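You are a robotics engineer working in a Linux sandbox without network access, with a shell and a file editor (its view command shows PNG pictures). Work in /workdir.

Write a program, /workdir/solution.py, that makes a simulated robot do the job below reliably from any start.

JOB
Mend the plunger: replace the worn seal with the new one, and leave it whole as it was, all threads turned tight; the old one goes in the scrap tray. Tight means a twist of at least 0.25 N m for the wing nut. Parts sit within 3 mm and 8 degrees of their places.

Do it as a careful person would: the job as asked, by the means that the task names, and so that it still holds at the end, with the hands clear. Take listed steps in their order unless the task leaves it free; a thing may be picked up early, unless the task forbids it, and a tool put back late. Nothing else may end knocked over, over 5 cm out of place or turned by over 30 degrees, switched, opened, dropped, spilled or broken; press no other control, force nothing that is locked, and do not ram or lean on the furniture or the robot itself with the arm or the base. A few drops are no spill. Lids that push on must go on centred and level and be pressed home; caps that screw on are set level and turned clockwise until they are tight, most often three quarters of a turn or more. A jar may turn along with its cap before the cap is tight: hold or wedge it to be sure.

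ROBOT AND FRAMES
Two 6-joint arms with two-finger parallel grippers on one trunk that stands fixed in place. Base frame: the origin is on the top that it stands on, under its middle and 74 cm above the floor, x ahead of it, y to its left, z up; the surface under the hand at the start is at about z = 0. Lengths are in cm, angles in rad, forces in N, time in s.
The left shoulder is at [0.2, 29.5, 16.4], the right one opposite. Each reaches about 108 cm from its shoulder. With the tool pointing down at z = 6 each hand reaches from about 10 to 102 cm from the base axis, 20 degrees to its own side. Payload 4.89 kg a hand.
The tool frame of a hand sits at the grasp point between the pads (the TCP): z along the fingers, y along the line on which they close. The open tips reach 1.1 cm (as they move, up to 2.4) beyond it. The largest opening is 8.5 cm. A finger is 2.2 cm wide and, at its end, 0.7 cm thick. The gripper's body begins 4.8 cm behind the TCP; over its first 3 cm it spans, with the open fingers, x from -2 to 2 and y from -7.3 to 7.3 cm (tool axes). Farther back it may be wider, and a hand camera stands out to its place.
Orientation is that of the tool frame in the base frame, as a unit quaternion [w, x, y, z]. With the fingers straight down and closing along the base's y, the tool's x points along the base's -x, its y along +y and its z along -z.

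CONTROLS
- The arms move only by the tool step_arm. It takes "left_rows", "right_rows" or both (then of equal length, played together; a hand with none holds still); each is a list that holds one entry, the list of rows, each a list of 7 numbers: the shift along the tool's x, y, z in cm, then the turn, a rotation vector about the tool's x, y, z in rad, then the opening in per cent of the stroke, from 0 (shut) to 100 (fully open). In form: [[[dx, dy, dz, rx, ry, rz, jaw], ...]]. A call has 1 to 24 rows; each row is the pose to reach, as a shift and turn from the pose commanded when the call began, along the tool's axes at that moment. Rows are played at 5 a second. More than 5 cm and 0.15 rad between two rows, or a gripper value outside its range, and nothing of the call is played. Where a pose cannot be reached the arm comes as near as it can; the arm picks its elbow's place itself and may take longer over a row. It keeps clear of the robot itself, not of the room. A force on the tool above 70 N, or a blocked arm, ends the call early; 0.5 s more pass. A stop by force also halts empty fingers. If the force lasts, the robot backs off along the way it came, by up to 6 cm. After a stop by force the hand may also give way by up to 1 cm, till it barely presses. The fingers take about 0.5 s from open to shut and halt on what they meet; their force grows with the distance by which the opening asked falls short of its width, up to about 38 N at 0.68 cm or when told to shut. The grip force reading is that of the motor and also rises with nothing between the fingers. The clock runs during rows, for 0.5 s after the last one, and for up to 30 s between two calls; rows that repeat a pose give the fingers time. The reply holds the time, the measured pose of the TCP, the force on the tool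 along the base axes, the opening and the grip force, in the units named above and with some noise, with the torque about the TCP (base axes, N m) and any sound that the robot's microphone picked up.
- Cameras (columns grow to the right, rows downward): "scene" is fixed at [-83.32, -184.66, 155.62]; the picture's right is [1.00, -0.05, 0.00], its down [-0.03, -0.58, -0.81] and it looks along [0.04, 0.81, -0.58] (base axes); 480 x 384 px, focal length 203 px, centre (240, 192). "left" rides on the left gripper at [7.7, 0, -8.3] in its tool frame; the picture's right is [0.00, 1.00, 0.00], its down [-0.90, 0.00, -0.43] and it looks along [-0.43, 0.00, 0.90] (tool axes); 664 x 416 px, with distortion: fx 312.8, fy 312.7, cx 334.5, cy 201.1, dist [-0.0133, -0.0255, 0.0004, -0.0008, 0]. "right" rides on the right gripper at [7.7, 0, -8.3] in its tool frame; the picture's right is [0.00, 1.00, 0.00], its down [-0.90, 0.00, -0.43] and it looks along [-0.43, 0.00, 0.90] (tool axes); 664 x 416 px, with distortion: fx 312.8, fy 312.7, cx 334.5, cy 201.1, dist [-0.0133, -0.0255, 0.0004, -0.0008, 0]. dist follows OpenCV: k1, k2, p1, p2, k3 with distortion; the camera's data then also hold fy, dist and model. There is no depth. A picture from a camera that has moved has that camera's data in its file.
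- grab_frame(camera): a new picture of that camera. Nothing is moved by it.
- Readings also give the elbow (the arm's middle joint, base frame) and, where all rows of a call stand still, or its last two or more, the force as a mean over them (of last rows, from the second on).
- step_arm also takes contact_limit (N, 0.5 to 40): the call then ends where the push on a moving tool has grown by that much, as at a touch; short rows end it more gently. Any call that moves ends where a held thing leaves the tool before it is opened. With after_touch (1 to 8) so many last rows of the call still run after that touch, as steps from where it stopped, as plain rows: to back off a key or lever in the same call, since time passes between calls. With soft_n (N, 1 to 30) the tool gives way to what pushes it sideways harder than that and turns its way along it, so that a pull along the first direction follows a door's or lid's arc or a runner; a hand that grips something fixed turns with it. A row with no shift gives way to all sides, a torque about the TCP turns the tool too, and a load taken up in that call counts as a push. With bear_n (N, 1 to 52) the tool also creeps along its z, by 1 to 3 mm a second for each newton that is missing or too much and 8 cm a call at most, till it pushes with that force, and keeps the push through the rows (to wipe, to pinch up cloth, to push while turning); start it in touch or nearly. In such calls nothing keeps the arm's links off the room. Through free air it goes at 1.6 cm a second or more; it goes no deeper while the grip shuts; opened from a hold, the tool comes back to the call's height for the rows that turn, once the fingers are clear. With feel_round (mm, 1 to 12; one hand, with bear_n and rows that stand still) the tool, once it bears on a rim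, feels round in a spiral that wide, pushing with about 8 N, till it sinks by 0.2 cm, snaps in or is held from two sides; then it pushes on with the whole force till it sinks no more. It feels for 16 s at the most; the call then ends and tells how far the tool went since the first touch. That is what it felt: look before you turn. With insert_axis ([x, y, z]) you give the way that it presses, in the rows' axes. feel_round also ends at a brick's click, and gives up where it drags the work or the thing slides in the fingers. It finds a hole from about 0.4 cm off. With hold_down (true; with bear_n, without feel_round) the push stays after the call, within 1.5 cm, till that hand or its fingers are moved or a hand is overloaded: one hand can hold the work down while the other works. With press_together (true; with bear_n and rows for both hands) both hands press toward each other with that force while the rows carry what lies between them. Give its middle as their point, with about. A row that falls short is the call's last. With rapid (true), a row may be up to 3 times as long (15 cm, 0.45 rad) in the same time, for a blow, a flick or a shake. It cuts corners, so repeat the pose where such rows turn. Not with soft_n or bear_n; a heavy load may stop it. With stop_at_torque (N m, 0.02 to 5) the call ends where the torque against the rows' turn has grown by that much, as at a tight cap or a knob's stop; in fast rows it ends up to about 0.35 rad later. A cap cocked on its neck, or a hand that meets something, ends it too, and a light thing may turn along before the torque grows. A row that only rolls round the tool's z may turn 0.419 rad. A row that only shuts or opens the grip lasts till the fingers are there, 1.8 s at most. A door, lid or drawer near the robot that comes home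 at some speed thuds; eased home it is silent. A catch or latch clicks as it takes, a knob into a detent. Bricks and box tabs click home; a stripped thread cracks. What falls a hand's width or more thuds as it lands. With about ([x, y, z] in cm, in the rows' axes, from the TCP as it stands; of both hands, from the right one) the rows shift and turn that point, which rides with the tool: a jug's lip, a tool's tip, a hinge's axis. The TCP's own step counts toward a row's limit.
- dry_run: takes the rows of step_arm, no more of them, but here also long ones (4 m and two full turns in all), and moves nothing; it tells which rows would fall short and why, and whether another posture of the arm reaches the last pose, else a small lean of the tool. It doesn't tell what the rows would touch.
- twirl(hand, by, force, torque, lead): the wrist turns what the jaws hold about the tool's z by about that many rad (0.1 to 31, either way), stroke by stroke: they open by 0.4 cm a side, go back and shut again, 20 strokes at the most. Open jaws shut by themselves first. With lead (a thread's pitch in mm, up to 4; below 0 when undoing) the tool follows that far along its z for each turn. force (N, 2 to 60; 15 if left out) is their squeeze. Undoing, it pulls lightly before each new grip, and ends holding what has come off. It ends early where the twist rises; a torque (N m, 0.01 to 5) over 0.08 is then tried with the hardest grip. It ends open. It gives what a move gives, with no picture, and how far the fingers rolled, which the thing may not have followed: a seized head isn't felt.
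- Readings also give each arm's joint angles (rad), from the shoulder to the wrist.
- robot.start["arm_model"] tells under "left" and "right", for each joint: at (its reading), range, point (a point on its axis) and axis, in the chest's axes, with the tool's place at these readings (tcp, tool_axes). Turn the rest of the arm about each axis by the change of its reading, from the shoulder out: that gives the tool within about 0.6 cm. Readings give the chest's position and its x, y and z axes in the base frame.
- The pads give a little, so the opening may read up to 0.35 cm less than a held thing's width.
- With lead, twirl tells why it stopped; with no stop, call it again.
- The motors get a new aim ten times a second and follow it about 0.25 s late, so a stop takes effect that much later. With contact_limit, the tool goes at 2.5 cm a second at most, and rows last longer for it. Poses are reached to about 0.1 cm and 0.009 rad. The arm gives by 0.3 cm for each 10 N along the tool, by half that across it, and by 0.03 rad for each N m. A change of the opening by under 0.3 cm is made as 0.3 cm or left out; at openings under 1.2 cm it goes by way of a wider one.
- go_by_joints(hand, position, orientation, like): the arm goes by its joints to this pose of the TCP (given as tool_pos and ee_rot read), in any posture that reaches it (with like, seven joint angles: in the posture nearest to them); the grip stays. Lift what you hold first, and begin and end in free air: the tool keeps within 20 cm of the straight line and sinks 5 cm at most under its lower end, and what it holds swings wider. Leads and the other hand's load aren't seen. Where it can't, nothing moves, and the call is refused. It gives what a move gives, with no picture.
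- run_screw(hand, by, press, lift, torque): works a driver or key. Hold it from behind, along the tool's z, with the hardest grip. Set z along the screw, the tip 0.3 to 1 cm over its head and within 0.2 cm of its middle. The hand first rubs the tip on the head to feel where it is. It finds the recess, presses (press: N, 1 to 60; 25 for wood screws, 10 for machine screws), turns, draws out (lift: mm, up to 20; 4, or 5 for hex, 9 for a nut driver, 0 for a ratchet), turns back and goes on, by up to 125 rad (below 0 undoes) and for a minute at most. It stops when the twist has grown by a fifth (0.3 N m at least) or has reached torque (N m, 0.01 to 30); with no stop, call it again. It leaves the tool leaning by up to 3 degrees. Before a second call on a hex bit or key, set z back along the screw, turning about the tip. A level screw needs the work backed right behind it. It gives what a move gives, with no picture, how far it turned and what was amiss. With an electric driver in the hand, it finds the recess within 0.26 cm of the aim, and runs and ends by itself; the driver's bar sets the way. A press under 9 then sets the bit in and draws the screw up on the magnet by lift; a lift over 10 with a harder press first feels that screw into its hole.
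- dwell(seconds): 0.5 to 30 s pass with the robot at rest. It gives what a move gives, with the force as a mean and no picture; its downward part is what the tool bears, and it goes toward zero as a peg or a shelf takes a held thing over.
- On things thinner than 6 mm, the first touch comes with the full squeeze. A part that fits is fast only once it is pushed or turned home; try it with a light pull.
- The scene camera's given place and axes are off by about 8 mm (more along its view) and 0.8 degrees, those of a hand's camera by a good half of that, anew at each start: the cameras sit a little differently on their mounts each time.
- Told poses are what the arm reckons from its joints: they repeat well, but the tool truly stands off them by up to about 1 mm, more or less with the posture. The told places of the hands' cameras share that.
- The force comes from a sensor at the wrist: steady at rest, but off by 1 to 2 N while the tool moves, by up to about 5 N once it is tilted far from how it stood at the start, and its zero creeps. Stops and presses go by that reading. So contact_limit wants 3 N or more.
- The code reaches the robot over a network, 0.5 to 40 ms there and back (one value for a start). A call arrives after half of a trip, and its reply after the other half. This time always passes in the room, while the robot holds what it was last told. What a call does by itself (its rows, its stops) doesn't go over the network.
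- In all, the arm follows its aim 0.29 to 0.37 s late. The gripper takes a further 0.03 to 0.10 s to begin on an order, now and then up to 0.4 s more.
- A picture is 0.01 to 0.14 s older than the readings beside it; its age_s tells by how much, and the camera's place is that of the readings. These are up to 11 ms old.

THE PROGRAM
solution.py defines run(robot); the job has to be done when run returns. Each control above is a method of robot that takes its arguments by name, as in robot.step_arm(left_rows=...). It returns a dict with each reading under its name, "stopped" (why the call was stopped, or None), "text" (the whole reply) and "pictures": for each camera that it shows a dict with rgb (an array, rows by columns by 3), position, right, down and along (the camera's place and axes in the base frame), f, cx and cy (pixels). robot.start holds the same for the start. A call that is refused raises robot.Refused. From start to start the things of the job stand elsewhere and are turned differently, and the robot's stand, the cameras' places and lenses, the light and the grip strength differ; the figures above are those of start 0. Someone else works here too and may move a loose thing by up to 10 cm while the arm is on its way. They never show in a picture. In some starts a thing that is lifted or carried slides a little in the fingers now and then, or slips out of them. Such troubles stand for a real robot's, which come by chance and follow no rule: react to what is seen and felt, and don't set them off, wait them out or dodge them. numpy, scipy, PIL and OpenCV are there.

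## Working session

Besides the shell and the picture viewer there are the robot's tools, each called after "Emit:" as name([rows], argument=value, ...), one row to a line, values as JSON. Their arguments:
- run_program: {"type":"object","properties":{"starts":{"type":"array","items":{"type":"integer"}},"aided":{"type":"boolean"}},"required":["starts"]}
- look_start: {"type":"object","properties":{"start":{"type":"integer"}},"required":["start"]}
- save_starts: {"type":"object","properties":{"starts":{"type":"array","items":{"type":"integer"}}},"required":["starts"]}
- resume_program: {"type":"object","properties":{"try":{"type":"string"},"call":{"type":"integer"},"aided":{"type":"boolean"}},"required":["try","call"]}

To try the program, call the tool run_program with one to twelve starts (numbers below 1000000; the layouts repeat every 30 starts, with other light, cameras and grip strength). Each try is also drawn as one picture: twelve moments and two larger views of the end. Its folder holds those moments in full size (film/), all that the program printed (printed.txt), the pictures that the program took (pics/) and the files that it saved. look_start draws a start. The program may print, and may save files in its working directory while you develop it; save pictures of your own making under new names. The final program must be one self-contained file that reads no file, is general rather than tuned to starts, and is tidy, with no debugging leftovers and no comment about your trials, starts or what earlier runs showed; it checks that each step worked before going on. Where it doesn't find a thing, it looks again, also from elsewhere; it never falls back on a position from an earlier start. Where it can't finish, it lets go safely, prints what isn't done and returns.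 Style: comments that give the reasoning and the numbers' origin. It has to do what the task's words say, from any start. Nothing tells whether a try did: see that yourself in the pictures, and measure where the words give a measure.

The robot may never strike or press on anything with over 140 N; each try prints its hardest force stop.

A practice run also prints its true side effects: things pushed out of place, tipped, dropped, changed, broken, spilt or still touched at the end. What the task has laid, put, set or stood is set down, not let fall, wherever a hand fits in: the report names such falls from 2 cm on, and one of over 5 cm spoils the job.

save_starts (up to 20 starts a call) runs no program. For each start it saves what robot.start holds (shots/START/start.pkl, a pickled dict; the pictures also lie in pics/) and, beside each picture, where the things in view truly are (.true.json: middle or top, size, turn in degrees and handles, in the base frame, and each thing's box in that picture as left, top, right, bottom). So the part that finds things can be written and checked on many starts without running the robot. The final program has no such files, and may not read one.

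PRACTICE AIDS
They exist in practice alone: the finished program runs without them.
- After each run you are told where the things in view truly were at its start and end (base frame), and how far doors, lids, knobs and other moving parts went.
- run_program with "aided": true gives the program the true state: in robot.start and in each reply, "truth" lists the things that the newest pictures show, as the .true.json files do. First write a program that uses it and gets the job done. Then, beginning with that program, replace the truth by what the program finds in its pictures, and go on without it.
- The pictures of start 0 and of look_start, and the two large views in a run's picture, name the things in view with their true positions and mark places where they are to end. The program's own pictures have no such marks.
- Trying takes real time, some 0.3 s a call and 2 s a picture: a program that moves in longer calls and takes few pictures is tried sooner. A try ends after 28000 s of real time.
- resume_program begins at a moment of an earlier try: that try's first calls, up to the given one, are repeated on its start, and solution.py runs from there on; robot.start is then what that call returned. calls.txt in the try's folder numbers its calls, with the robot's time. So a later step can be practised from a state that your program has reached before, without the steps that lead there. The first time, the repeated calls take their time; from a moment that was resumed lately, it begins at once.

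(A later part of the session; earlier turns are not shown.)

```bash
cd /workdir && cat src/a_geom.py && cat src/b_eyes.py
```

```text
"""Replace the worn seal of a pump plunger.

The plunger stands upright in a clamp. From the flange up, its rod carries the worn seal, a spacer,
a sound seal, a follower and a wing nut. The right arm undoes the nut, lays the parts out on the
bench, sets the worn seal in the scrap tray, rebuilds the stack on the new seal and tightens the nut.
The left arm only keeps out of the way. Lengths are in cm, angles in rad, forces in N.
"""
import functools
import itertools
from typing import NamedTuple

import cv2
import numpy as np
from scipy.optimize import least_squares
from scipy.spatial.transform import Rotation

X, Y, Z = np.eye(3)


class Trouble(Exception):
    """A step did not work out; the message says which."""


def turn(vector):
    return Rotation.from_rotvec(vector).as_matrix()


def wrap(angle, period=2 * np.pi):
    return (angle + period / 2) % period - period / 2


def grid(*axes):
    return np.stack(np.meshgrid(*axes, indexing="ij"), -1).reshape(-1, len(axes))


def span(reach, step):
    n = int(round(reach / step))
    return np.arange(-n, n + 1) * step


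def circle(n):
    a = np.arange(n) * 2 * np.pi / n
    return np.c_[np.cos(a), np.sin(a), 0 * a]


def flat_distance(a, b):
    return np.linalg.norm(np.asarray(a)[..., :2] - np.asarray(b)[..., :2], axis=-1)


# ---------------------------------------------------------------- the things

UPRIGHT, ON_SIDE, UPSIDE_DOWN = (0.0, 0.0), (np.pi / 2, 0.0), (np.pi, 0.0)


class Shape:
    """A turned part, upright on the origin.

    rings: its body, as tubes (inner radius, outer radius, foot, top);
    edges: the circles (radius, height) that show in a picture;
    wing: the outline (radius, height) of one of two wings along x;
    rests: the ways to lie on a flat top other than upright, as a tilt about x and a roll about its axis;
    waist: the height at which it is widest, where the jaws take it when it has toppled.
    """

    def __init__(self, rings, edges, wing=(), rests=(), waist=0.0):
        self.rings, self.edges, self.wing, self.rests, self.waist = rings, edges, wing, [UPRIGHT, *rests], waist
        self.hull = np.vstack([circle(24) * r + z * Z for _, r, *ends in rings for z in ends]
                              + [grid((-r, r), (-WING / 2, WING / 2), [z]) for r, z in wing])
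        self.radius, _, self.height = self.hull.max(0)

    @staticmethod
    def stacked(layers):
        return Shape([(a, b, foot + z, top + z) for s, z in layers for a, b, foot, top in s.rings],
                     [(r, h + z) for s, z in layers for r, h in s.edges])

    def resting(self, spot, heading, rest):
        """Its foot's middle and its axes when it lies with its middle over the spot."""
        axes = turn(Z * heading) @ turn(X * rest[0]) @ turn(Z * rest[1])
        return spot - axes[:, 2] * (1, 1, 0) * self.height / 2 - (self.hull @ axes[2]).min() * Z, axes

    def spot(self, place, axes):
        """The point under its middle on what it lies on."""
        return place + axes[:, 2] * (1, 1, 0) * self.height / 2 + (self.hull @ axes[2]).min() * Z

    def outline(self, eye, pitch=0.25):
        """Points and tangents of the edges that an eye at this place (in the part's frame) sees."""
        points, tangents = [], []

        def line(a, b):
            n = max(1, int(round(np.linalg.norm(b - a) / pitch)))
            points.append(a + np.outer((np.arange(n) + 0.5) / n, b - a))
            tangents.append(np.tile((b - a) / np.linalg.norm(b - a), (n, 1)))

        for r, z in self.edges:
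            spokes = circle(max(24, int(2 * np.pi * r / pitch)))
            points.append(spokes * r + z * Z)
            tangents.append(np.cross(Z, spokes))
        away, bearing = np.hypot(eye[0], eye[1]), np.arctan2(eye[1], eye[0])
        for _, r, foot, top in self.rings:
            for side in (-1, 1) if away > r else ():
                flank = turn(Z * (bearing + side * np.arccos(r / away))) @ X * r
                line(flank + foot * Z, flank + top * Z)
        if self.wing:
            for side, face in itertools.product((-1, 1), (-WING / 2, WING / 2)):
                corners = np.array([(side * r, face, z) for r, z in self.wing])
                for a, b in zip(corners, corners[1:]):
                    line(a, b)
        points, tangents = np.vstack(points), np.vstack(tangents)

        sight = eye - points
        sight /= np.linalg.norm(sight, axis=1, keepdims=True)
        ray = points[:, None] + sight[:, None] * np.arange(0.08, 1.5 * self.height + 4, 0.1)[:, None]
        r, z = np.hypot(ray[..., 0], ray[..., 1]), ray[..., 2]
        hidden = np.zeros(r.shape, bool)
        for inner, outer, foot, top in self.rings:
            hidden |= (r > inner + 0.01) & (r < outer - 0.01) & (z > foot - 0.001) & (z < top + 0.001)
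        if self.wing:
            within = np.abs(ray[..., 1]) < WING / 2 - 0.01
            for (r0, z0), (r1, z1) in zip(self.wing, self.wing[1:] + self.wing[:1]):
                within &= (r1 - r0) * (z - z0) > (z1 - z0) * (np.abs(ray[..., 0]) - r0)
            hidden |= within
        seen = ~hidden.any(1)
        return points[seen], tangents[seen]


# The sizes are those of this make of plunger, as the jaws and close pictures measure them.
WING = 0.5          # a wing's thickness
PITCH = 0.175       # of the rod's thread
ROD_TOP = 13.85
SEAL = Shape([(0.7, 2.3, 0, 0.4), (2.3, 2.6, 0, 1.6)],
             [(2.6, 1.6), (2.3, 1.6), (2.6, 0), (2.3, 0.4), (0.7, 0.4), (0.7, 0)],
             rests=[ON_SIDE, UPSIDE_DOWN], waist=0.8)
SPACER = Shape([(0.7, 2.04, 0, 2.8)], [(2.04, 2.8), (2.04, 0), (0.75, 2.8), (0.75, 0)],
               rests=[ON_SIDE], waist=1.4)
FOLLOWER = Shape([(0.65, 2.05, 0, 0.8), (0.65, 1.5, 0.8, 2.6)],
                 [(2.05, 0), (2.05, 0.8), (1.5, 0.8), (1.5, 2.6), (0.65, 2.6), (0.65, 0)],
                 rests=[(1.87, 0.0), UPSIDE_DOWN], waist=0.4)
NUT = Shape([(0.6, 1.135, 0, 1.2)], [(1.135, 0), (1.135, 1.2), (0.6, 1.2), (0.6, 0)],
            [(1.13, 0.35), (2.3, 1.15), (2.8, 1.9), (2.8, 2.45), (2.45, 2.8), (1.9, 2.8), (1.3, 2.2), (0.95, 1.2)],
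            rests=[(2.08, 0.0), (np.pi / 2, 0.28), (np.pi / 2, -0.28), UPSIDE_DOWN], waist=2.2)
ROD = Shape([(0, 0.6, 6.6, ROD_TOP), (0, 2.35, 6.1, 6.6)], [(0.5, ROD_TOP), (0.6, 6.6), (2.35, 6.6), (2.35, 6.1)])
TRAY = np.array([14.0, 11.0, 2.4])
TRAY_FLOOR, TRAY_WALL = 0.4, 0.7
LEAFLET_WIDTH, LEAFLET_DEPTH, LEAFLET_HEIGHT = 42.0, 19.3, 26.5
LEAFLET_SLOPE = 13.4 / 26.5     # its face leans back by so much for each cm of height


class Part:
    """seat: its foot's height on the rod. Upright, it is gripped where it has this width,
    with the finger tips so far over its foot."""

    def __init__(self, name, shape, tint, seat, width, tips):
        self.name, self.shape, self.tint, self.seat, self.width, self.tips = name, shape, tint, seat, width, tips
        self.place = None       # its foot's middle; None while it is held or missing
        self.axes = np.eye(3)
        self.lost_at = None

    @property
    def heading(self):
        """The way of the line about which it is tilted; the wings lie along it."""
        across = np.cross(Z, self.axes[:, 2]) if self.on_its_side else self.axes[:, 0]
        return np.arctan2(across[1], across[0])

    @property
    def on_its_side(self):
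        return np.sin(self.tilt) > 0.1

    @property
    def tilt(self):
        return np.arccos(np.clip(self.axes[2, 2], -1, 1))

    @property
    def hull(self):
        return self.shape.hull @ self.axes.T + self.place

    @property
    def spot(self):
        return self.shape.spot(self.place, self.axes)

    def block(self):
        return Block.post(self.spot, flat_distance(self.hull, self.spot).max(), self.hull[:, 2].max())

    def lose(self, near):
        self.place, self.lost_at = None, near * (1, 1, 0)


# ---------------------------------------------------------------- the hand and the room round it

STROKE = 8.5
PAD = 0.6           # a thing is pinched so far behind the finger tips
ARM_RADIUS = 5.5    # of the wrist's joints and the forearm
LEFT_BASE, RIGHT_BASE = np.array([6.0, 42.0, 0.0]), np.array([6.0, -42.0, 0.0])


def attitude(yaw, lean=0.0):
    """The tool's axes, fingers down. yaw: where the camera looks to; lean: the tips swing that way."""
    return turn(Z * yaw) @ turn(-Y * lean) @ np.diag([-1.0, 1.0, -1.0])


def tip(gap):
    """How far the tips reach beyond the TCP: they ride on 5.75 cm links, from 1.1 open to 2.4 shut."""
    return np.sqrt(5.75 ** 2 - (gap / 2 - 0.55) ** 2) - 3.3


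def finger_boxes(gap):
    """The fingers in the tool frame, as (low corner, high corner)."""
    y, z = gap / 2, tip(gap)
    one = [((-1.1, y, z - 2.0), (1.1, y + 0.9, z)), ((-1.1, y, z - 3.8), (1.1, y + 1.6, z - 2.0)),
           ((-2.0, y - 0.5, -4.8), (2.0, y + 3.2, z - 3.8))]
    other = [((a[0], -b[1], a[2]), (b[0], -a[1], b[2])) for a, b in one]
    return np.array(one + other)


@functools.lru_cache(maxsize=None)
def hand_points(gap):
    """Points on the skin of the hand (tool frame), as the other hand's camera shows it: the fingers, their
    linkage, a box on the back, the camera with its bracket, and the round body and wrist."""
    wide = 6.2 + 0.13 * gap
    boxes = [*finger_boxes(gap), ((-2, -wide, -9.8), (2, wide, -4.8)), ((-5.6, -1.7, -12.7), (-2, 1.7, -8.3)),
             ((2, -2.2, -13), (9.9, 2.2, -7.9))]
    points = [circle(20) * (3.9 if z < 17 else 4.6) - z * Z for z in np.arange(9.8, 24, 1.2)]
    for low, high in np.array(boxes, float):
        block = grid(*[np.linspace(a, b, int(np.ceil((b - a) / 1.2)) + 1) for a, b in zip(low, high)])
        points.append(block[(np.isclose(block, low) | np.isclose(block, high)).any(1)])
    return np.vstack(points)


def arm_heading(point):
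    """The way of the right arm's plane with its wrist over the point, which stands 13.3 cm to the left of it."""
    x, y = point[:2] - RIGHT_BASE[:2]
    return np.arctan2(y, x) - np.arcsin(min(1.0, 13.3 / np.hypot(x, y)))


def arm_points(tcp, along):
    """The middle line of the right arm from the wrist to the elbow, which is up; along is the tool's z.
    The links' lengths are those of the robot's arm model."""
    wrist = tcp - 24.2 * along
    side = turn(Z * arm_heading(wrist)) @ Y
    link = np.cross(along, side)
    bend = wrist - 10.0 * link / np.linalg.norm(link)
    end, shoulder = bend - 12.6 * side, RIGHT_BASE + 16.3 * Z + 0.7 * side
    far = np.linalg.norm(end - shoulder)
    out, ahead = (end - shoulder) / far, (42.5 ** 2 - 39.2 ** 2 + far ** 2) / (2 * far)
    elbow = shoulder + ahead * out + np.sqrt(max(0, 42.5 ** 2 - ahead ** 2)) * np.cross(out, side)
    return np.vstack([np.linspace(wrist, bend, 4), np.linspace(bend, end, 5), np.linspace(end, elbow, 14)])


class Block:
    """A convex obstacle, as the planes round it."""

    def __init__(self, normals, offsets, origin, heading=0.0):
        self.normals = np.array(normals, float) @ turn(Z * heading).T
        self.offsets = np.array(offsets, float) + self.normals[:, :2] @ np.array(origin[:2], float)

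    @staticmethod
    def box(origin, half_x, half_y, foot, top, heading=0.0):
        return Block([X, -X, Y, -Y, Z, -Z], [half_x, half_x, half_y, half_y, top, -foot], origin, heading)

    @staticmethod
    def post(origin, radius, top):
        return Block([*circle(12), Z], [radius] * 12 + [top], origin)

    def distance(self, points):
        """Never more than the true distance; below zero inside."""
        return (points @ self.normals.T - self.offsets).max(-1)

    def distance_across(self, points):
        """From its sides alone, whatever its height."""
        return (points @ self.normals.T - self.offsets)[..., np.abs(self.normals[:, 2]) < 0.9].max(-1)

    def hides(self, points, eye, margin=0.0):
        """Which lines of sight go through it: they come in by the last plane before they leave by the first."""
        start, end = (p @ self.normals.T - self.offsets - margin for p in (points, eye))
        cross = start / (start - end + 1e-9)
        return np.where(start > 0, np.where(end > 0, 2, cross), 0).max(-1) < np.where(end > 0, cross, 1).min(-1)


# The robot's own mast (pole, foot, swivel and cross bar) and the bases of its arms.
ROBOT_BLOCKS = [Block.post((0, 0), 2.5, 200), Block.post((0, 0), 5.5, 4.5), Block.box((0, 0), 3.8, 3.8, 0, 9),
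                Block.box((0, 0), 7.9, 2.5, 9, 12.2), Block.post(LEFT_BASE, 8, 23)]
OWN_BASE = Block.post(RIGHT_BASE, 8, 23)


def clamp_blocks(rod):
    """The clamp's body, its lugs and the heads of its bolts."""
    return [Block.box(rod, 2.6, 3.6, -5, 4.0), Block.box(rod, 1.3, 5.8, -5, 1.0), Block.box(rod, 3.3, 2.8, -5, 2.9)]


def leaflet_block(foot, heading):
    """foot: the middle of its front edge; heading: the way from there to its back."""
    corners = np.array([(x, side * LEAFLET_WIDTH / 2, z) for side in (-1, 1) for x, z in
                        ((0, 0), (LEAFLET_DEPTH, 0), (LEAFLET_SLOPE * LEAFLET_HEIGHT, LEAFLET_HEIGHT))])
    ways = np.array([way for way in grid(*[(-1, 0, 1)] * 3) if way.any()]) @ turn(Y * np.arctan(LEAFLET_SLOPE)).T
    ways /= np.linalg.norm(ways, axis=1, keepdims=True)
    return Block(ways, (ways @ corners.T).max(1), foot, heading)


def tray_blocks(middle, heading):
    walls = []
    for quarter in range(4):
        out, along = TRAY[quarter % 2] / 2, TRAY[1 - quarter % 2] / 2
        way = heading + quarter * np.pi / 2
        walls.append(Block.box(middle + turn(Z * way) @ X * (out - TRAY_WALL / 2), TRAY_WALL / 2, along, -5, TRAY[2], way))
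    return walls


def clearance(points, blocks):
    return np.min([block.distance(points).min(-1) for block in blocks], 0)


# ---------------------------------------------------------------- seeing

LIGHT, WARM, RED = range(3)
# WARM and RED of the materials, less those of the bench's wood in the same light. Brass pales where it glares.
TINTS = [("wood", 0, 0), ("brown", 0.27, -0.02), ("brass", 0.41, -0.3), ("brass", -0.1, -0.25),
         ("grey", -0.28, 0.05), ("red", 0.38, 0.68)]


def tint(colours, wood):
    """The names of the materials whose colours are nearest to these."""
    names, *tints = map(np.array, zip(*TINTS))
    return names[np.linalg.norm((colours - wood)[..., None, [WARM, RED]] - np.transpose(tints), axis=-1).argmin(-1)]


class View:
    """A hand camera's picture with its pose.

    mount corrects the told pose (a shift and a turn in the camera's axes). Colours are kept as
    logarithms, so that shade and exposure cancel: LIGHT, WARM (red over blue) and RED (red over green,
    beyond what is warm). Wood is warm, a sound seal warmer, paper and steel are not; only the tray is RED.
    """

    def __init__(self, picture, mount):
        self.focal = np.array([picture["f"], picture.get("fy", picture["f"])], float)
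        self.middle = np.array([picture["cx"], picture["cy"]], float)
        self.dist = np.array(picture.get("dist", np.zeros(5)), float)
        u, _, vt = np.linalg.svd(np.column_stack([picture["right"], picture["down"], picture["along"]]))
        self.told_axes, self.told_eye = u @ vt, np.array(picture["position"], float)
        self.remount(mount)
        log = np.log(cv2.GaussianBlur(picture["rgb"].astype(np.float32), (0, 0), 0.8) + 20)
        red, green, blue = np.moveaxis(log, 2, 0)
        self.colours = np.dstack([log.mean(2), red - blue, red + blue - 2 * green])
        weighted = self.colours * np.float32([1, 1.5, 1.5])
        gx, gy = (cv2.Scharr(weighted, cv2.CV_32F, *order) / 32 for order in ((1, 0), (0, 1)))
        self.tensor = np.dstack([(gx * gx).sum(2), (gx * gy).sum(2), (gy * gy).sum(2)])
        self.hand = None        # TCP, tool axes and opening, for what the fingers hide

    def remount(self, mount):
        self.eye = self.told_eye + self.told_axes @ mount[:3]
        self.axes = self.told_axes @ turn(mount[3:])

    def project(self, points):
        q = (points - self.eye) @ self.axes
        x, y = np.moveaxis(q[..., :2] / np.maximum(q[..., 2:], 1e-3), -1, 0)
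        r2 = np.minimum(x * x + y * y, 2.2)         # the lens model holds to the picture's corners only
        k1, k2, p1, p2, k3 = self.dist
        k = 1 + r2 * (k1 + r2 * (k2 + r2 * k3))
        bent = np.stack([x * k + 2 * p1 * x * y + p2 * (r2 + 2 * x * x),
                         y * k + 2 * p2 * x * y + p1 * (r2 + 2 * y * y)], -1)
        return self.middle + self.focal * bent

    def sample(self, image, points):
        pixels = np.clip(self.project(points).reshape(-1, 2), -9, 9999).astype(np.float32)
        padded = np.pad(pixels, ((0, -len(pixels) % 1024), (0, 0))).reshape(-1, 1024, 2)
        values = cv2.remap(image, padded, None, cv2.INTER_LINEAR).reshape(-1, 3)
        return values[:len(pixels)].reshape(*points.shape[:-1], 3)

    def sees(self, points):
        """Which of the points are in the picture and not behind the hand."""
        pixels = self.project(points)
        seen = ((pixels > 2) & (pixels < np.array(self.colours.shape[1::-1]) - 3)).all(-1)
        tcp, axes, gap = self.hand
        start, way = (self.eye - tcp) @ axes, (points - self.eye) @ axes + 1e-9
        for low, high in [*finger_boxes(gap), np.array([(-2, -7.3, -9), (2, 7.3, -4.8)])]:
            a, b = (low - 0.1 - start) / way, (high + 0.1 - start) / way
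            enter, leave = np.minimum(a, b).max(-1), np.maximum(a, b).min(-1)
            seen &= (enter > leave) | (enter > 1) | (leave < 0)
        return seen

    def edges(self, points, normals):
        """The squared colour gradient across the given edges, and in all."""
        xx, xy, yy = np.moveaxis(self.sample(self.tensor, points), -1, 0)
        nx, ny = normals.T
        return np.maximum(xx * nx * nx + 2 * xy * nx * ny + yy * ny * ny, 0), xx + yy


class Fit:
    """A shape laid on a picture, with its foot's middle at place."""

    def __init__(self, view, shape, place, axes):
        self.view, self.shape, self.place, self.axes = view, shape, np.array(place, float), axes
        points, tangents = shape.outline((view.eye - self.place) @ axes)
        points, tangents = points @ axes.T, tangents @ axes.T
        seen = view.sees(points + self.place)
        self.share = seen.mean()
        keep = seen if self.share > 0.1 else slice(None)
        self.points, tangents = points[keep], tangents[keep]
        along = view.project(self.place + self.points + 0.01 * tangents) - view.project(self.place + self.points)
        self.normals = along[:, ::-1] * (-1, 1) / (np.linalg.norm(along, axis=1, keepdims=True) + 1e-9)

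    def strength(self, points):
        """Peaks sharply where the edges lie; the logarithm keeps one glint from outweighing the rest."""
        return np.log1p(np.sqrt(self.view.edges(points, self.normals)[0]) / 0.1).mean(-1)

    def agreement(self, points, weights=None):
        """1 where every edge runs as the shape's does, 0 on a random ground; 0.03 is the grain's gradient."""
        across, whole = self.view.edges(points, self.normals)
        return np.average((2 * across - whole) / (whole + 0.03 ** 2), -1, weights)

    @property
    def spot(self):
        return self.shape.spot(self.place, self.axes)

    @property
    def match(self):
        return float(self.agreement(self.place + self.points)) if self.share > 0.1 else 0.0

    @property
    def weakest(self):
        """The match of the edges of that direction which agree least: a long straight edge bears out only one."""
        weights = (circle(12)[:6, :2] @ self.normals.T) ** 6 + 1e-9
        return min(self.agreement(self.place + self.points, w) for w in weights) if self.share > 0.1 else 0.0

    @property
    def colour(self):
        body = np.vstack([circle(12) * (a + b) / 2 + (foot + top) / 2 * Z for a, b, foot, top in self.shape.rings])
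        body = self.place + body @ self.axes.T
        seen = self.view.sees(body)
        return np.median(self.view.sample(self.view.colours, body[seen] if seen.any() else body), 0)

    def polished(self, shifts, spins=(), first=0.05):
        """Climbs to the best pose nearby; shifts and spins are the ways that it may move."""
        fit = self
        for step in first / 2 ** np.arange(4):
            pivot = fit.points.mean(0)
            moves = grid(*[(0, -1, 1)] * len(shifts)) @ np.array(shifts) * step
            turns = [turn(s @ np.array(spins) * step / 2) for s in grid(*[(0, -1, 1)] * len(spins))] if spins else [np.eye(3)]
            place, axes, points = fit.place + pivot, np.eye(3), fit.points - pivot
            for _ in range(8):
                scores = np.array([fit.strength((place + moves)[:, None] + points @ (t @ axes).T) for t in turns])
                i, j = np.unravel_index(scores.argmax(), scores.shape)
                if i == j == 0:
                    break
                place, axes = place + moves[j], turns[i] @ axes
            fit = Fit(fit.view, fit.shape, place - axes @ pivot, axes @ fit.axes)
        return fit


def best_fit(view, shape, poses, offsets):
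    """The best of the poses (place, axes), each tried with all the offsets."""
    best = None
    for place, axes in poses:
        fit = Fit(view, shape, place, axes)
        points = (fit.place + offsets)[:, None] + fit.points
        scores = fit.strength(points) + fit.agreement(points)
        if best is None or scores.max() > best[0]:
            best = scores.max(), fit.place + offsets[scores.argmax()], axes
    return Fit(view, shape, *best[1:])


def fit_plunger(view, shape, near, reach):
    """Finds the plunger round near. The distance is left free: the told camera may be 2 cm off along its view."""
    sight = near + 11 * Z - view.eye
    sight /= -sight[2]
    poses = [(near + sight * depth, np.eye(3)) for depth in span(min(2.1, 2 * reach), 0.7)]
    return best_fit(view, shape, poses, grid(span(reach, 0.12), span(reach, 0.12), [0])).polished([X, Y, 5 * sight])


def solve_mount(sightings):
    """The camera's mount and the rod's foot from sightings (view, the point of the rod at 11 cm, as told).

    From 20 cm a sighting is good to 0.04 cm across the line of sight and to 0.3 cm along it, where blur
    makes it worse with the square of the distance. The mount's spread is the camera's own: about
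    0.5 cm and 0.5 degrees, more along the view.
    """
    def misfit(x):
        terms = [x[:6] / (0.5, 0.5, 1.2, 0.009, 0.009, 0.009)]
        for view, seen in sightings:
            view.remount(x[:6])
            error = (np.array([x[6], x[7], 11]) - view.eye) @ view.axes - seen
            far, along = np.linalg.norm(seen) / 20, seen / np.linalg.norm(seen)
            terms += [np.cross(error, along) / (0.04 * far), [error @ along / (0.3 * far ** 2)]]
        return np.concatenate(terms)

    view, seen = sightings[-1]
    x = least_squares(misfit, [0] * 6 + list(view.eye + view.axes @ seen)[:2], loss="soft_l1").x
    return x[:6], np.array([x[6], x[7], 0]), np.abs(misfit(x)[6:]).max()


class BenchMap:
    """What a view shows of the bench in front of the robot, seen from straight above at one height."""
    CELL = 0.25

    def __init__(self, view, height):
        xs, ys = np.arange(-5, 70, self.CELL), np.arange(-60, 60, self.CELL)
        self.points = grid(xs, ys, [height]).reshape(len(xs), len(ys), 3)
        self.seen = view.sees(self.points)
        self.colours = view.sample(view.colours, self.points)
        self.wood = np.median(self.colours[self.seen], 0)

    def blur(self, image, sigma):
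        return cv2.GaussianBlur(image.astype(np.float32), (0, 0), sigma / self.CELL)

    def contrast(self):
        """The colours less those of the wood round about: the median over 15 cm, which no part fills."""
        filled = np.where(self.seen[..., None], self.colours, self.wood)
        low, high = filled.min((0, 1)), filled.max((0, 1)) + 1e-6
        levels = ((filled - low) / (high - low) * 255).astype(np.uint8)
        return filled - (cv2.medianBlur(levels, 61) / 255 * (high - low) + low)

    def peaks(self, score, floor, count):
        top = (score == cv2.dilate(score, np.ones((13, 13)))) & (score > floor) & self.seen
        return self.points[top][np.argsort(-score[top])][:count] * (1, 1, 0)


def find_plunger(view, shape, blocks):
    """The clamp and the steel parts are cold on the warm wood; the stack's edges tell it from other cold things."""
    bench = BenchMap(view, 4.0)
    spots = bench.peaks(bench.blur(-bench.contrast()[..., WARM], 2.0), 0.04, 40)
    offsets = grid(span(3.3, 0.15), span(3.3, 0.15), [0])
    fits = [best_fit(view, shape, [(spot, np.eye(3))], offsets) for spot in spots
            if not any(block.hides(spot + 4 * Z, view.eye) for block in blocks)]
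    return max(fits, key=lambda fit: fit.match, default=None)


def find_leaflet(views):
    """Lays the foot and the lower sides of the leaflet where pale paper meets warm wood: foot, heading, contrast."""
    half, inward, rim = LEAFLET_WIDTH / 2, [], []
    up = np.array([LEAFLET_SLOPE, 0, 1])
    for y in np.linspace(1 - half, half - 1, 21):
        rim.append(y * Y), inward.append(up)
    for side, z in itertools.product((-1, 1), np.linspace(1, 8, 6)):
        rim.append(side * half * Y + z * up), inward.append(-side * Y)
    rim, inward = np.array(rim), np.array(inward)

    def contrast(feet, heading, width):
        total = 0
        for view in views:
            inner, outer = (view.sample(view.colours, feet[:, None] + (rim + k * width * inward) @ turn(Z * heading).T)
                            for k in (1, -1))
            step = np.clip(outer[..., WARM] - inner[..., WARM], -0.25, 0.25)
            total = total + np.where((inner[..., LIGHT] > 4.4) & (outer[..., LIGHT] > 3), step, 0).mean(1)
        return total / len(views)

    foot, heading = np.array([42.0, -10.0, 0.0]), 0.0
    for reach, step, swing, width in ((36, 1.0, 0.8, 1.0), (1.5, 0.25, 0.06, 0.4)):
        feet = foot + grid(span(reach * 0.7, step), span(reach, step), [0])
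        headings = heading + span(swing, step / 20)
        scores = np.array([contrast(feet, h, width) for h in headings])
        i, j = np.unravel_index(scores.argmax(), scores.shape)
        foot, heading = feet[j], headings[i]
    return foot, heading, scores.max()


def find_tray(view):
    """Lays the tray's rim round the largest red patch: middle, heading and the share of the rim that shows."""
    bench = BenchMap(view, TRAY[2])
    red = bench.seen & (bench.colours[..., RED] - bench.wood[RED] > 0.25)
    count, labels, stats, _ = cv2.connectedComponentsWithStats(red.astype(np.uint8))
    areas = stats[1:, cv2.CC_STAT_AREA] * bench.CELL ** 2
    if count < 2 or areas.max() < 0.25 * TRAY[0] * TRAY[1]:
        return None
    middle = bench.points[labels == 1 + areas.argmax()].mean(0)
    rim, outward = [], []
    for quarter in range(4):
        axes = turn(Z * quarter * np.pi / 2)
        for along in span(TRAY[1 - quarter % 2] / 2 - 1.5, 1.0):
            rim.append(axes @ (TRAY[quarter % 2] / 2, along, 0)), outward.append(axes @ X)
    rim, outward = np.array(rim), np.array(outward)

    def steps(middles, heading, width):
        """The outside is taken at the bench's height too, for the near wall is red as well."""
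        axes = turn(Z * heading)
        inner = middles[:, None] + (rim - width * outward) @ axes.T
        outer = middles[:, None] + (rim + width * outward) @ axes.T
        foot = outer - TRAY[2] * Z - 0.3 * outward @ axes.T
        wood = np.minimum(*(view.sample(view.colours, p)[..., RED] for p in (outer, foot)))
        return np.clip((view.sample(view.colours, inner)[..., RED] - wood) / 0.3, 0, 1)

    heading = 0.0
    for reach, step, swing, width in ((4, 0.5, np.pi / 2, 0.6), (0.6, 0.1, 0.1, 0.25)):
        middles = middle + grid(span(reach, step), span(reach, step), [0])
        headings = heading + span(swing, step / 6)
        scores = np.array([steps(middles, h, width).mean(1) for h in headings])
        i, j = np.nonzero(scores >= scores.max() - 0.005)       # the top is flat: take its middle
        middle = middles[j].mean(0)
        heading = headings[i[0]] + wrap(headings[i] - headings[i[0]], np.pi).mean()
    return middle * (1, 1, 0), heading, scores.max()


def loose_spots(view, blocks):
    """Places where something of a part's size stands out from the wood, the known obstacles left out."""
    bench = BenchMap(view, 1.2)
    odd = np.linalg.norm(bench.contrast() * (0.4, 1, 1), axis=2).astype(np.float32)
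    odd = cv2.morphologyEx(np.minimum(odd, 0.3), cv2.MORPH_OPEN, np.ones((3, 3)))   # wipes out the planks' seams
    for block in blocks:
        bench.seen[bench.seen] = ~block.hides(bench.points[bench.seen], view.eye, 0.3)
    return list(bench.peaks(bench.blur(odd * bench.seen, 1.3), 0.04, 12))


def fit_resting(view, shape, spot, reach, rest=UPRIGHT):
    """Finds a part that rests in that way within reach of the spot, at the spot's height."""
    if rest in (UPRIGHT, UPSIDE_DOWN):
        headings = np.arange(16) * np.pi / 16 if shape.wing else [0.0]
    else:
        headings = np.arange(32) * np.pi / 16
    step = np.clip(np.linalg.norm(view.eye - spot) / 200, 0.12, 0.2)     # 1.5 px, the width of an edge
    fit = best_fit(view, shape, [shape.resting(spot, heading, rest) for heading in headings],
                   grid(span(reach, step), span(reach, step), [0]))
    return fit.polished([X, Y], [Z] if len(headings) > 1 else ()) if fit.match > 0.25 else fit


def seal_warmth(view, place):
    """The colour of an upright seal's wall on the side that faces the camera."""
    x, y, _ = view.eye - place
    wall = place + np.array([turn(Z * (np.arctan2(y, x) + a)) @ X for a in span(0.9, 0.1)]) * SEAL.radius + 0.8 * Z
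    return np.median(view.sample(view.colours, wall)[:, WARM])
```

```bash
cd /workdir && cat src/c_arm.py && sed -n 1,330p src/d_job.py
```

```text
# ---------------------------------------------------------------- moving

class Pose(NamedTuple):
    """The TCP and the tool's attitude. The yaw counts whole turns, as the wrist's stops do."""
    p: np.ndarray
    yaw: float
    lean: float = 0.0

    @property
    def axes(self):
        return attitude(self.yaw, self.lean)

    def raised(self, by):
        return self._replace(p=self.p + by * Z)

    def at_height(self, z):
        return self.raised(z - self.p[2])

    def drawn_back(self, by):
        return self._replace(p=self.p - by * self.axes[:, 2])

    def toward(self, other, share):
        return Pose(*(a + (b - a) * share for a, b in zip(self, other)))

    def distance(self, other):
        """A turn counts by what it moves a finger 3 cm from the TCP."""
        return np.linalg.norm(other.p - self.p) + 3 * np.hypot(other.yaw - self.yaw, other.lean - self.lean)

    def steps_to(self, other, shift, angle):
        swing = np.hypot(other.yaw - self.yaw, other.lean - self.lean)
        return max(1, int(np.ceil(max(np.linalg.norm(other.p - self.p) / shift, swing / angle))))


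def camera_at(eye, yaw, lean):
    return Pose(np.array(eye) - attitude(yaw, lean) @ (7.7, 0, -8.3), yaw, lean)


def grip_pose(point, width, yaw, lean=0.0, floor=0.0):
    """Puts the point between the pads, midway across their 2.2 cm. A point close over the floor goes
    nearer to their lower corner, which stays 0.18 cm clear: the arm's error is about 0.1 cm."""
    sin, cos, room = abs(np.sin(lean)), np.cos(lean), point[2] - floor - 0.18
    behind = min(PAD, room / (sin + cos))
    inward = min(1.1, (room - behind * cos) / sin) if lean else 1.1
    return Pose(point - attitude(yaw, lean) @ (np.sign(lean) * (1.1 - inward), 0, tip(width) - behind), yaw, lean)


WRIST_RANGE = 2.8       # the last joint is at zero with the yaw along the arm's plane, and stops at 3.05


def yaws_at(place, first=0.0, step=np.pi / 12):
    return [yaw for yaw in first + span(3 * np.pi, step) if abs(yaw - arm_heading(place)) < WRIST_RANGE]


class Arm:
    """Rows count from the pose last commanded, so that is kept: as read in free air, as reckoned under load."""

    def __init__(self, robot, side):
        self.robot, self.side, self.reading = robot, side, robot.start
        self.opening = min(self.gap, STROKE)
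        self.pose = Pose(self.position, 0.0)
        self.resync()

    def read(self, name):
        return np.array(self.reading[f"{self.side}_{name}"], float)

    @property
    def position(self):
        return self.read("tool_pos")

    @property
    def axes(self):
        return Rotation.from_quat(np.roll(self.read("ee_rot"), -1)).as_matrix()

    @property
    def gap(self):
        return float(self.read("finger_gap"))

    @property
    def force(self):
        return self.read("mean force" if f"{self.side}_mean force" in self.reading else "contact_force")

    @property
    def twist(self):
        return self.read("wrist_torque")[2]

    @property
    def jaw(self):
        return float(100 * np.clip(self.opening / STROKE, 0, 1))

    def resync(self):
        self.aim_axes = axes = self.axes
        yaw = self.pose.yaw + wrap(np.arctan2(-axes[0, 1], axes[1, 1]) - self.pose.yaw)
        self.pose = Pose(self.position, yaw, np.arcsin(-axes[2, 0]))

    def rows(self, poses):
        """Past half a turn a rotation vector flips to the short way round; the rows must not."""
        rows, last = [], np.zeros(3)
        for pose in poses:
            vector = Rotation.from_matrix(self.aim_axes.T @ pose.axes).as_rotvec()
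            long_way = vector * (1 - 2 * np.pi / max(np.linalg.norm(vector), 1e-6))
            last = min(vector, long_way, key=lambda v: np.linalg.norm(v - last))
            rows.append([*map(float, (pose.p - self.pose.p) @ self.aim_axes), *map(float, last), self.jaw])
        return {f"{self.side}_rows": [rows]}

    def play(self, poses, **options):
        self.reading = self.robot.step_arm(**self.rows(poses), **options)
        self.pose, self.aim_axes = poses[-1], poses[-1].axes
        return bool(self.reading["stopped"])

    def can_reach(self, poses):
        legs, last = [], self.pose
        for pose in poses:
            n = last.steps_to(pose, 25, 1.2)
            legs += [last.toward(pose, (i + 1) / n) for i in range(n)]
            last = pose
        try:
            return "fall short" not in self.robot.dry_run(**self.rows(legs))["text"]
        except self.robot.Refused:
            return False

    def move(self, goal, speed=4.0):
        """Through free air, easing in and out (the fastest row is 1.5 times the mean); speed is in cm a row."""
        start = self.pose
        count = start.steps_to(goal, speed / 1.5, 0.13 / 1.5)
        legs = -(-count // 22)
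        n = -(-count // legs)
        ease = [t * t * (3 - 2 * t) for t in np.arange(1, n + 1) / n] + [1, 1]
        for leg in range(legs):
            here, there = self.pose, start.toward(goal, (leg + 1) / legs)
            stopped = self.play([here.toward(there, t) for t in ease])
            self.resync()
            if stopped or self.pose.steps_to(there, 1.0, 0.06) > 1:
                raise Trouble(f"the {self.side} arm did not get to {np.round(there.p, 1)}")

    def feel(self, goal, step, limit=5.0):
        """Goes on until something resists; True if so. A stop comes 1.25 rows late, at 33 N for each cm."""
        while True:
            here = self.pose
            n = here.steps_to(goal, step, 0.1)
            poses = [here.toward(goal, (i + 1) / n) for i in range(min(n, 22))]
            stopped = self.play(poses + poses[-1:], contact_limit=limit)
            self.resync()
            if stopped or self.pose.steps_to(poses[-1], 0.6, 0.06) > 1:
                return True
            if n <= 22:
                return False

    def feel_round(self, width, way):
        """Pushes lightly down (way -1) or up (1) with the upright tool and spirals till a bore finds the rod."""
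        self.play([self.pose] * 3, bear_n=5.0, feel_round=width, insert_axis=[0, 0, -way])
        self.resync()

    def grip(self, opening):
        self.opening = opening
        self.reading = self.robot.step_arm(**{f"{self.side}_rows": [[[0.0] * 6 + [self.jaw]] * 2]})

    def nudge(self, shift=(0, 0, 0), angle=0.0, rate=0.3, **options):
        """A shift, or a roll about the upright tool, from the commanded pose alone, for use under load."""
        n = max(1, int(np.ceil(abs(angle) / rate)))
        step = np.r_[np.array(shift) @ self.aim_axes, 0, 0, -angle] / n
        rows = [[*map(float, step * min(i + 1, n)), self.jaw] for i in range(n + 3)]
        self.reading = self.robot.step_arm(**{f"{self.side}_rows": [rows]}, **options)
        self.pose = Pose(self.pose.p + shift, self.pose.yaw + angle, self.pose.lean)
        self.aim_axes = self.aim_axes @ turn(-Z * angle)
        if self.reading["stopped"]:
            self.resync()
        return bool(self.reading["stopped"])


# ---------------------------------------------------------------- the job

OVER_ROD = 20.5         # TCP height at which the open fingers and any held part clear the whole plunger
HOVER = 7.0             # the last look at a part is from so far back along the fingers
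PLAY = 1.6              # the jaws open so much wider than a part
SLIDE = 1.3             # a part can slide so far up or down in the fingers; further, it leaves the pads
WINGS_FREE = 7.5        # opening at which the fingers swing clear of the wings
PUSHING = 3.6           # opening at which the fingers' edges meet the wings, 0.9 rad from straight
GOOD = 0.5              # edge match: true fits give 0.6 to 0.9, wood and other parts under 0.4
TIGHT = 0.4             # N m; the task's 0.25 with room for the sensor's noise and creep
LEANS = (0.0, -0.25, 0.25, -0.5, 0.45, -0.75, 0.65, -1.0)   # any further, the body or the camera meets the bench
WALL = 0.58             # the seal's curved 0.3 cm wall between the flat pads
AHEAD = [camera_at((15, -14, 50), 0, 0.35), camera_at((20, 5, 55), 0, 0.15)]
SURVEY = [camera_at((23, -3, 53), 0, -0.25), camera_at((25, 20, 50), 0.3, -0.25),
          camera_at((28, -24, 50), 0, -0.35), camera_at((42, 0, 53), 0, -0.25), camera_at((14, -14, 50), 0, -0.5)]


class Hold(NamedTuple):
    """A part in the fingers: its width between them, and its foot and its axes in the tool frame."""
    part: Part
    width: float
    foot: np.ndarray
    axes: np.ndarray


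class Choice(NamedTuple):
    """A pose to work at, with the opening that it takes. A grip has a point that goes between the pads,
    and is proper if the part can go on the rod from it."""
    pose: Pose
    opening: float
    cost: float = 0.0
    point: np.ndarray = None
    proper: bool = False


def level_lean(up):
    """The tool's lean at which a held part stands upright; up is the part's axis in the tool frame.
    No lean helps a part that is held by its faces."""
    return np.arctan2(-up[0], -up[2]) if abs(up[1]) < 0.5 else 0.0


def allowed(lean):
    return float(np.clip(lean, min(LEANS), max(LEANS)))


class Job:
    def __init__(self, robot):
        self.robot = robot
        self.arm, self.idle = Arm(robot, "right"), Arm(robot, "left")
        self.mount = np.zeros(6)
        self.leaflet = self.rod = self.tray = self.overview = None
        self.leaflet_views = []
        # The tips go as deep as what lies below allows, less 0.2 cm for the arm's error. At the
        # lowest seal it is the palm that sets the limit, 4.8 cm behind the TCP and over the rod's end.
        self.stack = [Part("lower seal", SEAL, "brown", 6.6, 5.2, 0.55), Part("spacer", SPACER, "brass", 7.0, 4.08, 1.45),
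                      Part("upper seal", SEAL, "brown", 9.8, 5.2, 0.35), Part("follower", FOLLOWER, "grey", 10.2, 3.0, 1.4),
                      Part("wing nut", NUT, "brass", 12.8, 2.27, 0.22)]
        self.nut, self.nut_height = self.stack[-1], self.stack[-1].seat
        self.new = Part("new seal", SEAL, "brown", 6.6, 5.2, 0.55)
        self.parts = self.stack + [self.new]
        self.worn = self.wanted = self.wood = None
        self.hold = None
        self.tried, self.failed = None, []      # the pose last chosen, and those chosen before a mishap
        self.parked = self.scrapped = self.tight = self.inspected = False

    # ---- the room

    def plunger_shape(self):
        return Shape.stacked([(ROD, 0)] + [(part.shape, part.seat) for part in self.stack])

    def blocks(self, but=None, stack=True, loose=True):
        blocks = ROBOT_BLOCKS + [OWN_BASE]
        if self.leaflet is not None:
            blocks.append(self.leaflet)
        if self.tray is not None:
            blocks += tray_blocks(*self.tray)
        if self.rod is not None:
            blocks += clamp_blocks(self.rod)
            if stack:
                blocks += [Block.post(self.rod, radius, top) for _, radius, _, top in ROD.rings]
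                blocks += [Block.post(self.rod, part.shape.radius, part.shape.height + (
                    self.nut_height if part is self.nut else part.seat)) for part in self.stack]
        return blocks + [part.block() for part in self.parts if loose and part.place is not None and part is not but]

    def in_tray(self, spot):
        middle, heading = self.tray
        return (np.abs((spot - middle) @ turn(Z * heading))[:2] < TRAY[:2] / 2).all()

    def skin(self, gap):
        """The hand with what it holds, in the tool frame."""
        points = hand_points(round(gap, 1))
        if self.hold:
            points = np.vstack([points, self.hold.foot + self.hold.part.shape.hull @ self.hold.axes.T])
        return points

    @staticmethod
    def room(poses, skin, blocks):
        """The least clearance of hand and arm on the straight ways through the poses."""
        along = [poses[0]]
        for a, b in zip(poses, poses[1:]):
            n = a.steps_to(b, 2.0, 0.2)
            along += [a.toward(b, (i + 1) / n) for i in range(n)]
        hand = np.vstack([skin @ pose.axes.T + pose.p for pose in along])
        arm = np.vstack([arm_points(pose.p, pose.axes[:, 2]) for pose in along])
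        for_arm = clearance(arm, [block for block in blocks if block is not OWN_BASE])     # it minds that itself
        return min(clearance(hand, blocks), min(for_arm, arm[:, 2].min()) - ARM_RADIUS)

    def route(self, goal):
        """As straight and low as is clear: up, across and down, if need be bowed away from the mast.
        None if there is no way."""
        start, skin, blocks = self.arm.pose, self.skin(self.arm.gap), self.blocks()
        need = min(1.5, *(self.room([pose], skin, blocks) - 0.2 for pose in (start, goal)))
        low, high = sorted((start.p[2], goal.p[2]))
        for z, bow in sorted(itertools.product([high, *np.arange(low, high + 30, 4)], (0, 10)), key=sum):
            first, last = (pose.at_height(max(pose.p[2], z)) for pose in (start, goal))
            middle = first.toward(last, 0.5)
            way = [first, *[middle._replace(p=middle.p + bow * X)] * (bow > 0), last, goal]
            if self.room([start] + way, skin, blocks) >= need:
                return way
        return None

    def travel(self, goal, then=()):
        """Goes there, provided the arm can also reach the poses that are to follow."""
        way = self.route(goal)
        if way is None or not self.arm.can_reach(way + list(then)):
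            return False
        for pose in way:
            if self.arm.pose.steps_to(pose, 0.3, 0.03) > 1:
                self.arm.move(pose, speed=3.0 if self.hold else 4.5)
                self.check_grip()
        return True

    def visit(self, pose):
        return self.room([pose], self.skin(self.arm.gap), self.blocks()) > 1.5 and self.travel(pose)

    def approach(self, choices, blocks, hover, tries=None):
        """Goes to hover(pose) for the best of the choices and gives that choice. Beside a low cost
        it prefers room round the hand, little turning and what has not gone wrong before."""
        ranked = []
        for choice in choices:
            pose = choice.pose
            room = self.room([pose, hover(pose)], self.skin(choice.opening), blocks)
            if room > 0.25:
                cost = choice.cost + 3 * max(0, 1.5 - room) + 10 * max(0, 0.7 - room)
                cost += 0.15 * abs(pose.yaw - self.arm.pose.yaw) + 0.2 * abs(pose.yaw - arm_heading(pose.p))
                cost += 2 * sum(pose.steps_to(bad, 2.0, 0.2) == 1 for bad in self.failed)
                ranked.append((cost, len(ranked), choice))
        for _, _, choice in sorted(ranked)[:tries]:
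            if not self.hold:
                self.arm.opening = choice.opening
            if self.travel(hover(choice.pose), [choice.pose.raised(-0.3)]):
                self.tried = choice.pose
                return choice
        return None

    def shun(self):
        """The pose last chosen has not served: others go before it from now on."""
        self.failed += [self.tried] if self.tried else []
        self.tried = None

    def withdraw(self, by):
        """Back along the fingers, or straight up if that has more room."""
        pose, skin, blocks = self.arm.pose, self.skin(self.arm.gap), self.blocks()
        self.arm.move(max(pose.drawn_back(by), pose.raised(by), key=lambda end: min(
            0.5, self.room([pose.toward(end, 0.3), end], skin, blocks))), speed=2.0)
        self.check_grip()

    # ---- looking

    def look(self):
        view = View(self.robot.grab_frame(camera="right")["pictures"]["right"], self.mount)
        view.hand = self.arm.position, self.arm.axes, self.arm.gap
        return view

    def park_left(self):
        """Both hands start higher than anything on the bench. The left arm stands up tall, close to its
        base where no wall can be, and turns to the back, which takes its shoulder away from the bench."""
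        self.idle.move(self.idle.pose.at_height(45.0))
        for heading in np.linspace(0, 2.6, 6):
            self.idle.move(Pose(LEFT_BASE + turn(Z * heading) @ (20, -13.3, 68), heading))

    def survey(self):
        """Finds the leaflet and the plunger, from further places if the first look misses one."""
        self.arm.opening = STROKE
        self.arm.move(self.arm.pose.at_height(45.0))
        self.leaflet_views = []
        for pose in [AHEAD[0], SURVEY[0], AHEAD[1]]:
            self.arm.move(pose)
            self.leaflet_views.append(self.look())
            if len(self.leaflet_views) > 1 and self.place_leaflet():
                break
        view = self.overview = self.leaflet_views[1]
        self.rod = None
        for pose in SURVEY[1:] + [None]:
            fit = find_plunger(view, self.plunger_shape(), self.blocks())
            if fit and fit.match > 0.42:        # from so high up the edges are fainter
                self.rod = fit.place
                return
            if pose and self.visit(pose):
                view = self.look()
        raise Trouble("the plunger was not found")

    def place_leaflet(self):
        foot, heading, contrast = find_leaflet(self.leaflet_views)
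        found = contrast > 0.12         # 0.25 is the most; a wrong place gives about half of a true one
        self.leaflet = leaflet_block(foot, heading) if found else None
        return found

    def calibrate(self):
        """Looks at the plunger from all round: the camera's error turns with the hand, the rod stays."""
        sightings, misfit = [], np.inf
        for shift, z, yaw, reach in (((0, 0), 30, 0, 2.0), ((0, 0), OVER_ROD, 0, 1.2), ((0, 0), OVER_ROD, np.pi / 2, 1.2),
                                     ((3, 7), OVER_ROD, np.pi / 2, 0.7), ((0, 0), OVER_ROD, -np.pi / 2, 0.7)):
            if self.travel(Pose(self.rod + (*shift, z), yaw)):
                view = self.look()
                fit = fit_plunger(view, self.plunger_shape(), self.rod, reach)
                if fit.match > GOOD:
                    sightings.append((view, (fit.place + 11 * Z - view.eye) @ view.axes))
                    self.mount, self.rod, misfit = solve_mount(sightings)
        if len(sightings) < 3 or misfit > 4:
            raise Trouble("the plunger could not be measured")
        for view in self.leaflet_views:
            view.remount(self.mount)
        self.place_leaflet()
        return [view for view, _ in sightings]

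    def get_bearings(self):
        if not self.parked:
            self.parked = True
            self.park_left()
        self.survey()
        views = self.calibrate()
        if not self.see_tray(self.overview):
            self.search("scrap tray", self.see_tray)
        # The worn seal has gone black; a sound one is as warm in colour as the new one.
        warmth = {seal: np.median([seal_warmth(view, self.rod + seal.seat * Z) for view in views
                                   if flat_distance(view.eye, self.rod) > 6])
                  for seal in self.stack if seal.shape is SEAL}
        self.worn, self.wood = min(warmth, key=warmth.get), BenchMap(self.overview, 0.0).wood
        self.worn.tint = "grey"
        self.new.seat, self.new.tips = self.worn.seat, self.worn.tips
        self.wanted = [self.new if part is self.worn else part for part in self.stack]
        self.see_part(self.overview, self.new)

    def see_tray(self, view):
        found = find_tray(view)
        if found and found[2] > 0.6:
            self.tray = found[:2]
            return True
        return False

    def see_part(self, view, part, but=()):
        """Looks for a loose part in one picture, in each way that it can lie: first where it was, then all
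        over, where its colour has to agree as well. It may have knocked others aside or landed on a seal."""
        others = [other for other in self.parts if other is not part and other.place is not None]
        taken = [*but, *(other.spot for other in others if (other.shape, other.tint) == (part.shape, part.tint))]

        def best_at(spot):
            floors = [TRAY_FLOOR if self.in_tray(spot) else 0.0]
            floors += [SEAL.height for other in others if other.shape is SEAL and flat_distance(other.spot, spot) < 2.6]
            return max((fit_resting(view, part.shape, np.r_[spot[:2], floor], 1.8, rest)
                        for floor in floors for rest in part.shape.rests), key=lambda fit: fit.weakest)

        def fits(spots):
            return [fit for fit in map(best_at, spots) if fit.match > GOOD and fit.weakest > 0.35
                    and all(np.linalg.norm(fit.spot - spot) > 1.3 for spot in taken)]

        found = [] if part.place is None else fits([part.spot])
        if not found:
            middle, heading = self.tray
            spots = [spot for spot in loose_spots(view, self.blocks(loose=False)) if not self.in_tray(spot)]
            spots += list(middle + grid((-3.6, 0, 3.6), (-1.8, 1.8), [0]) @ turn(Z * heading).T)
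            patch = grid(span(2.5, 0.25), span(2.5, 0.25), [1.0])       # the least part fills a quarter of it
            spots = [spot for spot in spots
                     if np.mean(tint(view.sample(view.colours, spot + patch), self.wood) == part.tint) > 0.06]
            found = [fit for fit in fits(spots) if tint(fit.colour, self.wood) == part.tint]
        if found:
            best = max(found, key=lambda fit: fit.weakest)
            part.place, part.axes = best.place, best.axes
        return bool(found)

    def look_from(self, poses, sees):
        return any(self.visit(pose) and sees(self.look()) for pose in poses)

    @staticmethod
    def round_about(spot):
        """Views from over the spot and from four sides, as the plunger or a finger may hide it from one."""
        return [camera_at(spot * (1, 1, 0) + shift + 36 * Z, 0, -0.35) for shift in [0 * X, *circle(4) * 11]]

    def search(self, what, sees, near=None):
        if not self.look_from(([] if near is None else self.round_about(near)) + SURVEY, sees):
            raise Trouble(f"the {what} was not found")

    def recover(self, part):
        """A part that has slipped out or been moved has dropped back onto the rod, or lies near where it was.
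        From afar other things can pass for it, so only a look from close by settles it."""
        near, mistaken = part.lost_at, []

        def sees(view):
            while self.see_part(view, part, mistaken):
                mistaken.append(part.spot)
                if self.aim_at(part):
                    return True
                self.arm.opening = STROKE
            return False

        self.arm.grip(STROKE)
        if near is None or flat_distance(near, self.rod) > 4 or not self.find_on_rod(part):
            self.arm.opening = STROKE
            try:
                self.search(part.name, sees, near)
            except Trouble:
                part.lost_at = near
                raise

    # ---- holding

    def close_on(self, part, foot, point, width=None):
        """Shuts 1 cm under the width, which gives the full grip; the pads give by up to 0.35 cm. With no
        width, any hold will do. The point ends midway between the pads."""
        self.arm.grip(0.0 if width is None else width - 1.0)
        if not (self.arm.gap > 0.25 if width is None else -0.45 < self.arm.gap - width < 0.25):
            return False
        axes = self.arm.axes
        foot = (foot - point) @ axes + (point - self.arm.position) @ axes * (1, 0, 1)
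        self.hold = Hold(part, width or self.arm.gap, foot, axes.T @ part.axes)
        return True

    def release(self, opening):
```

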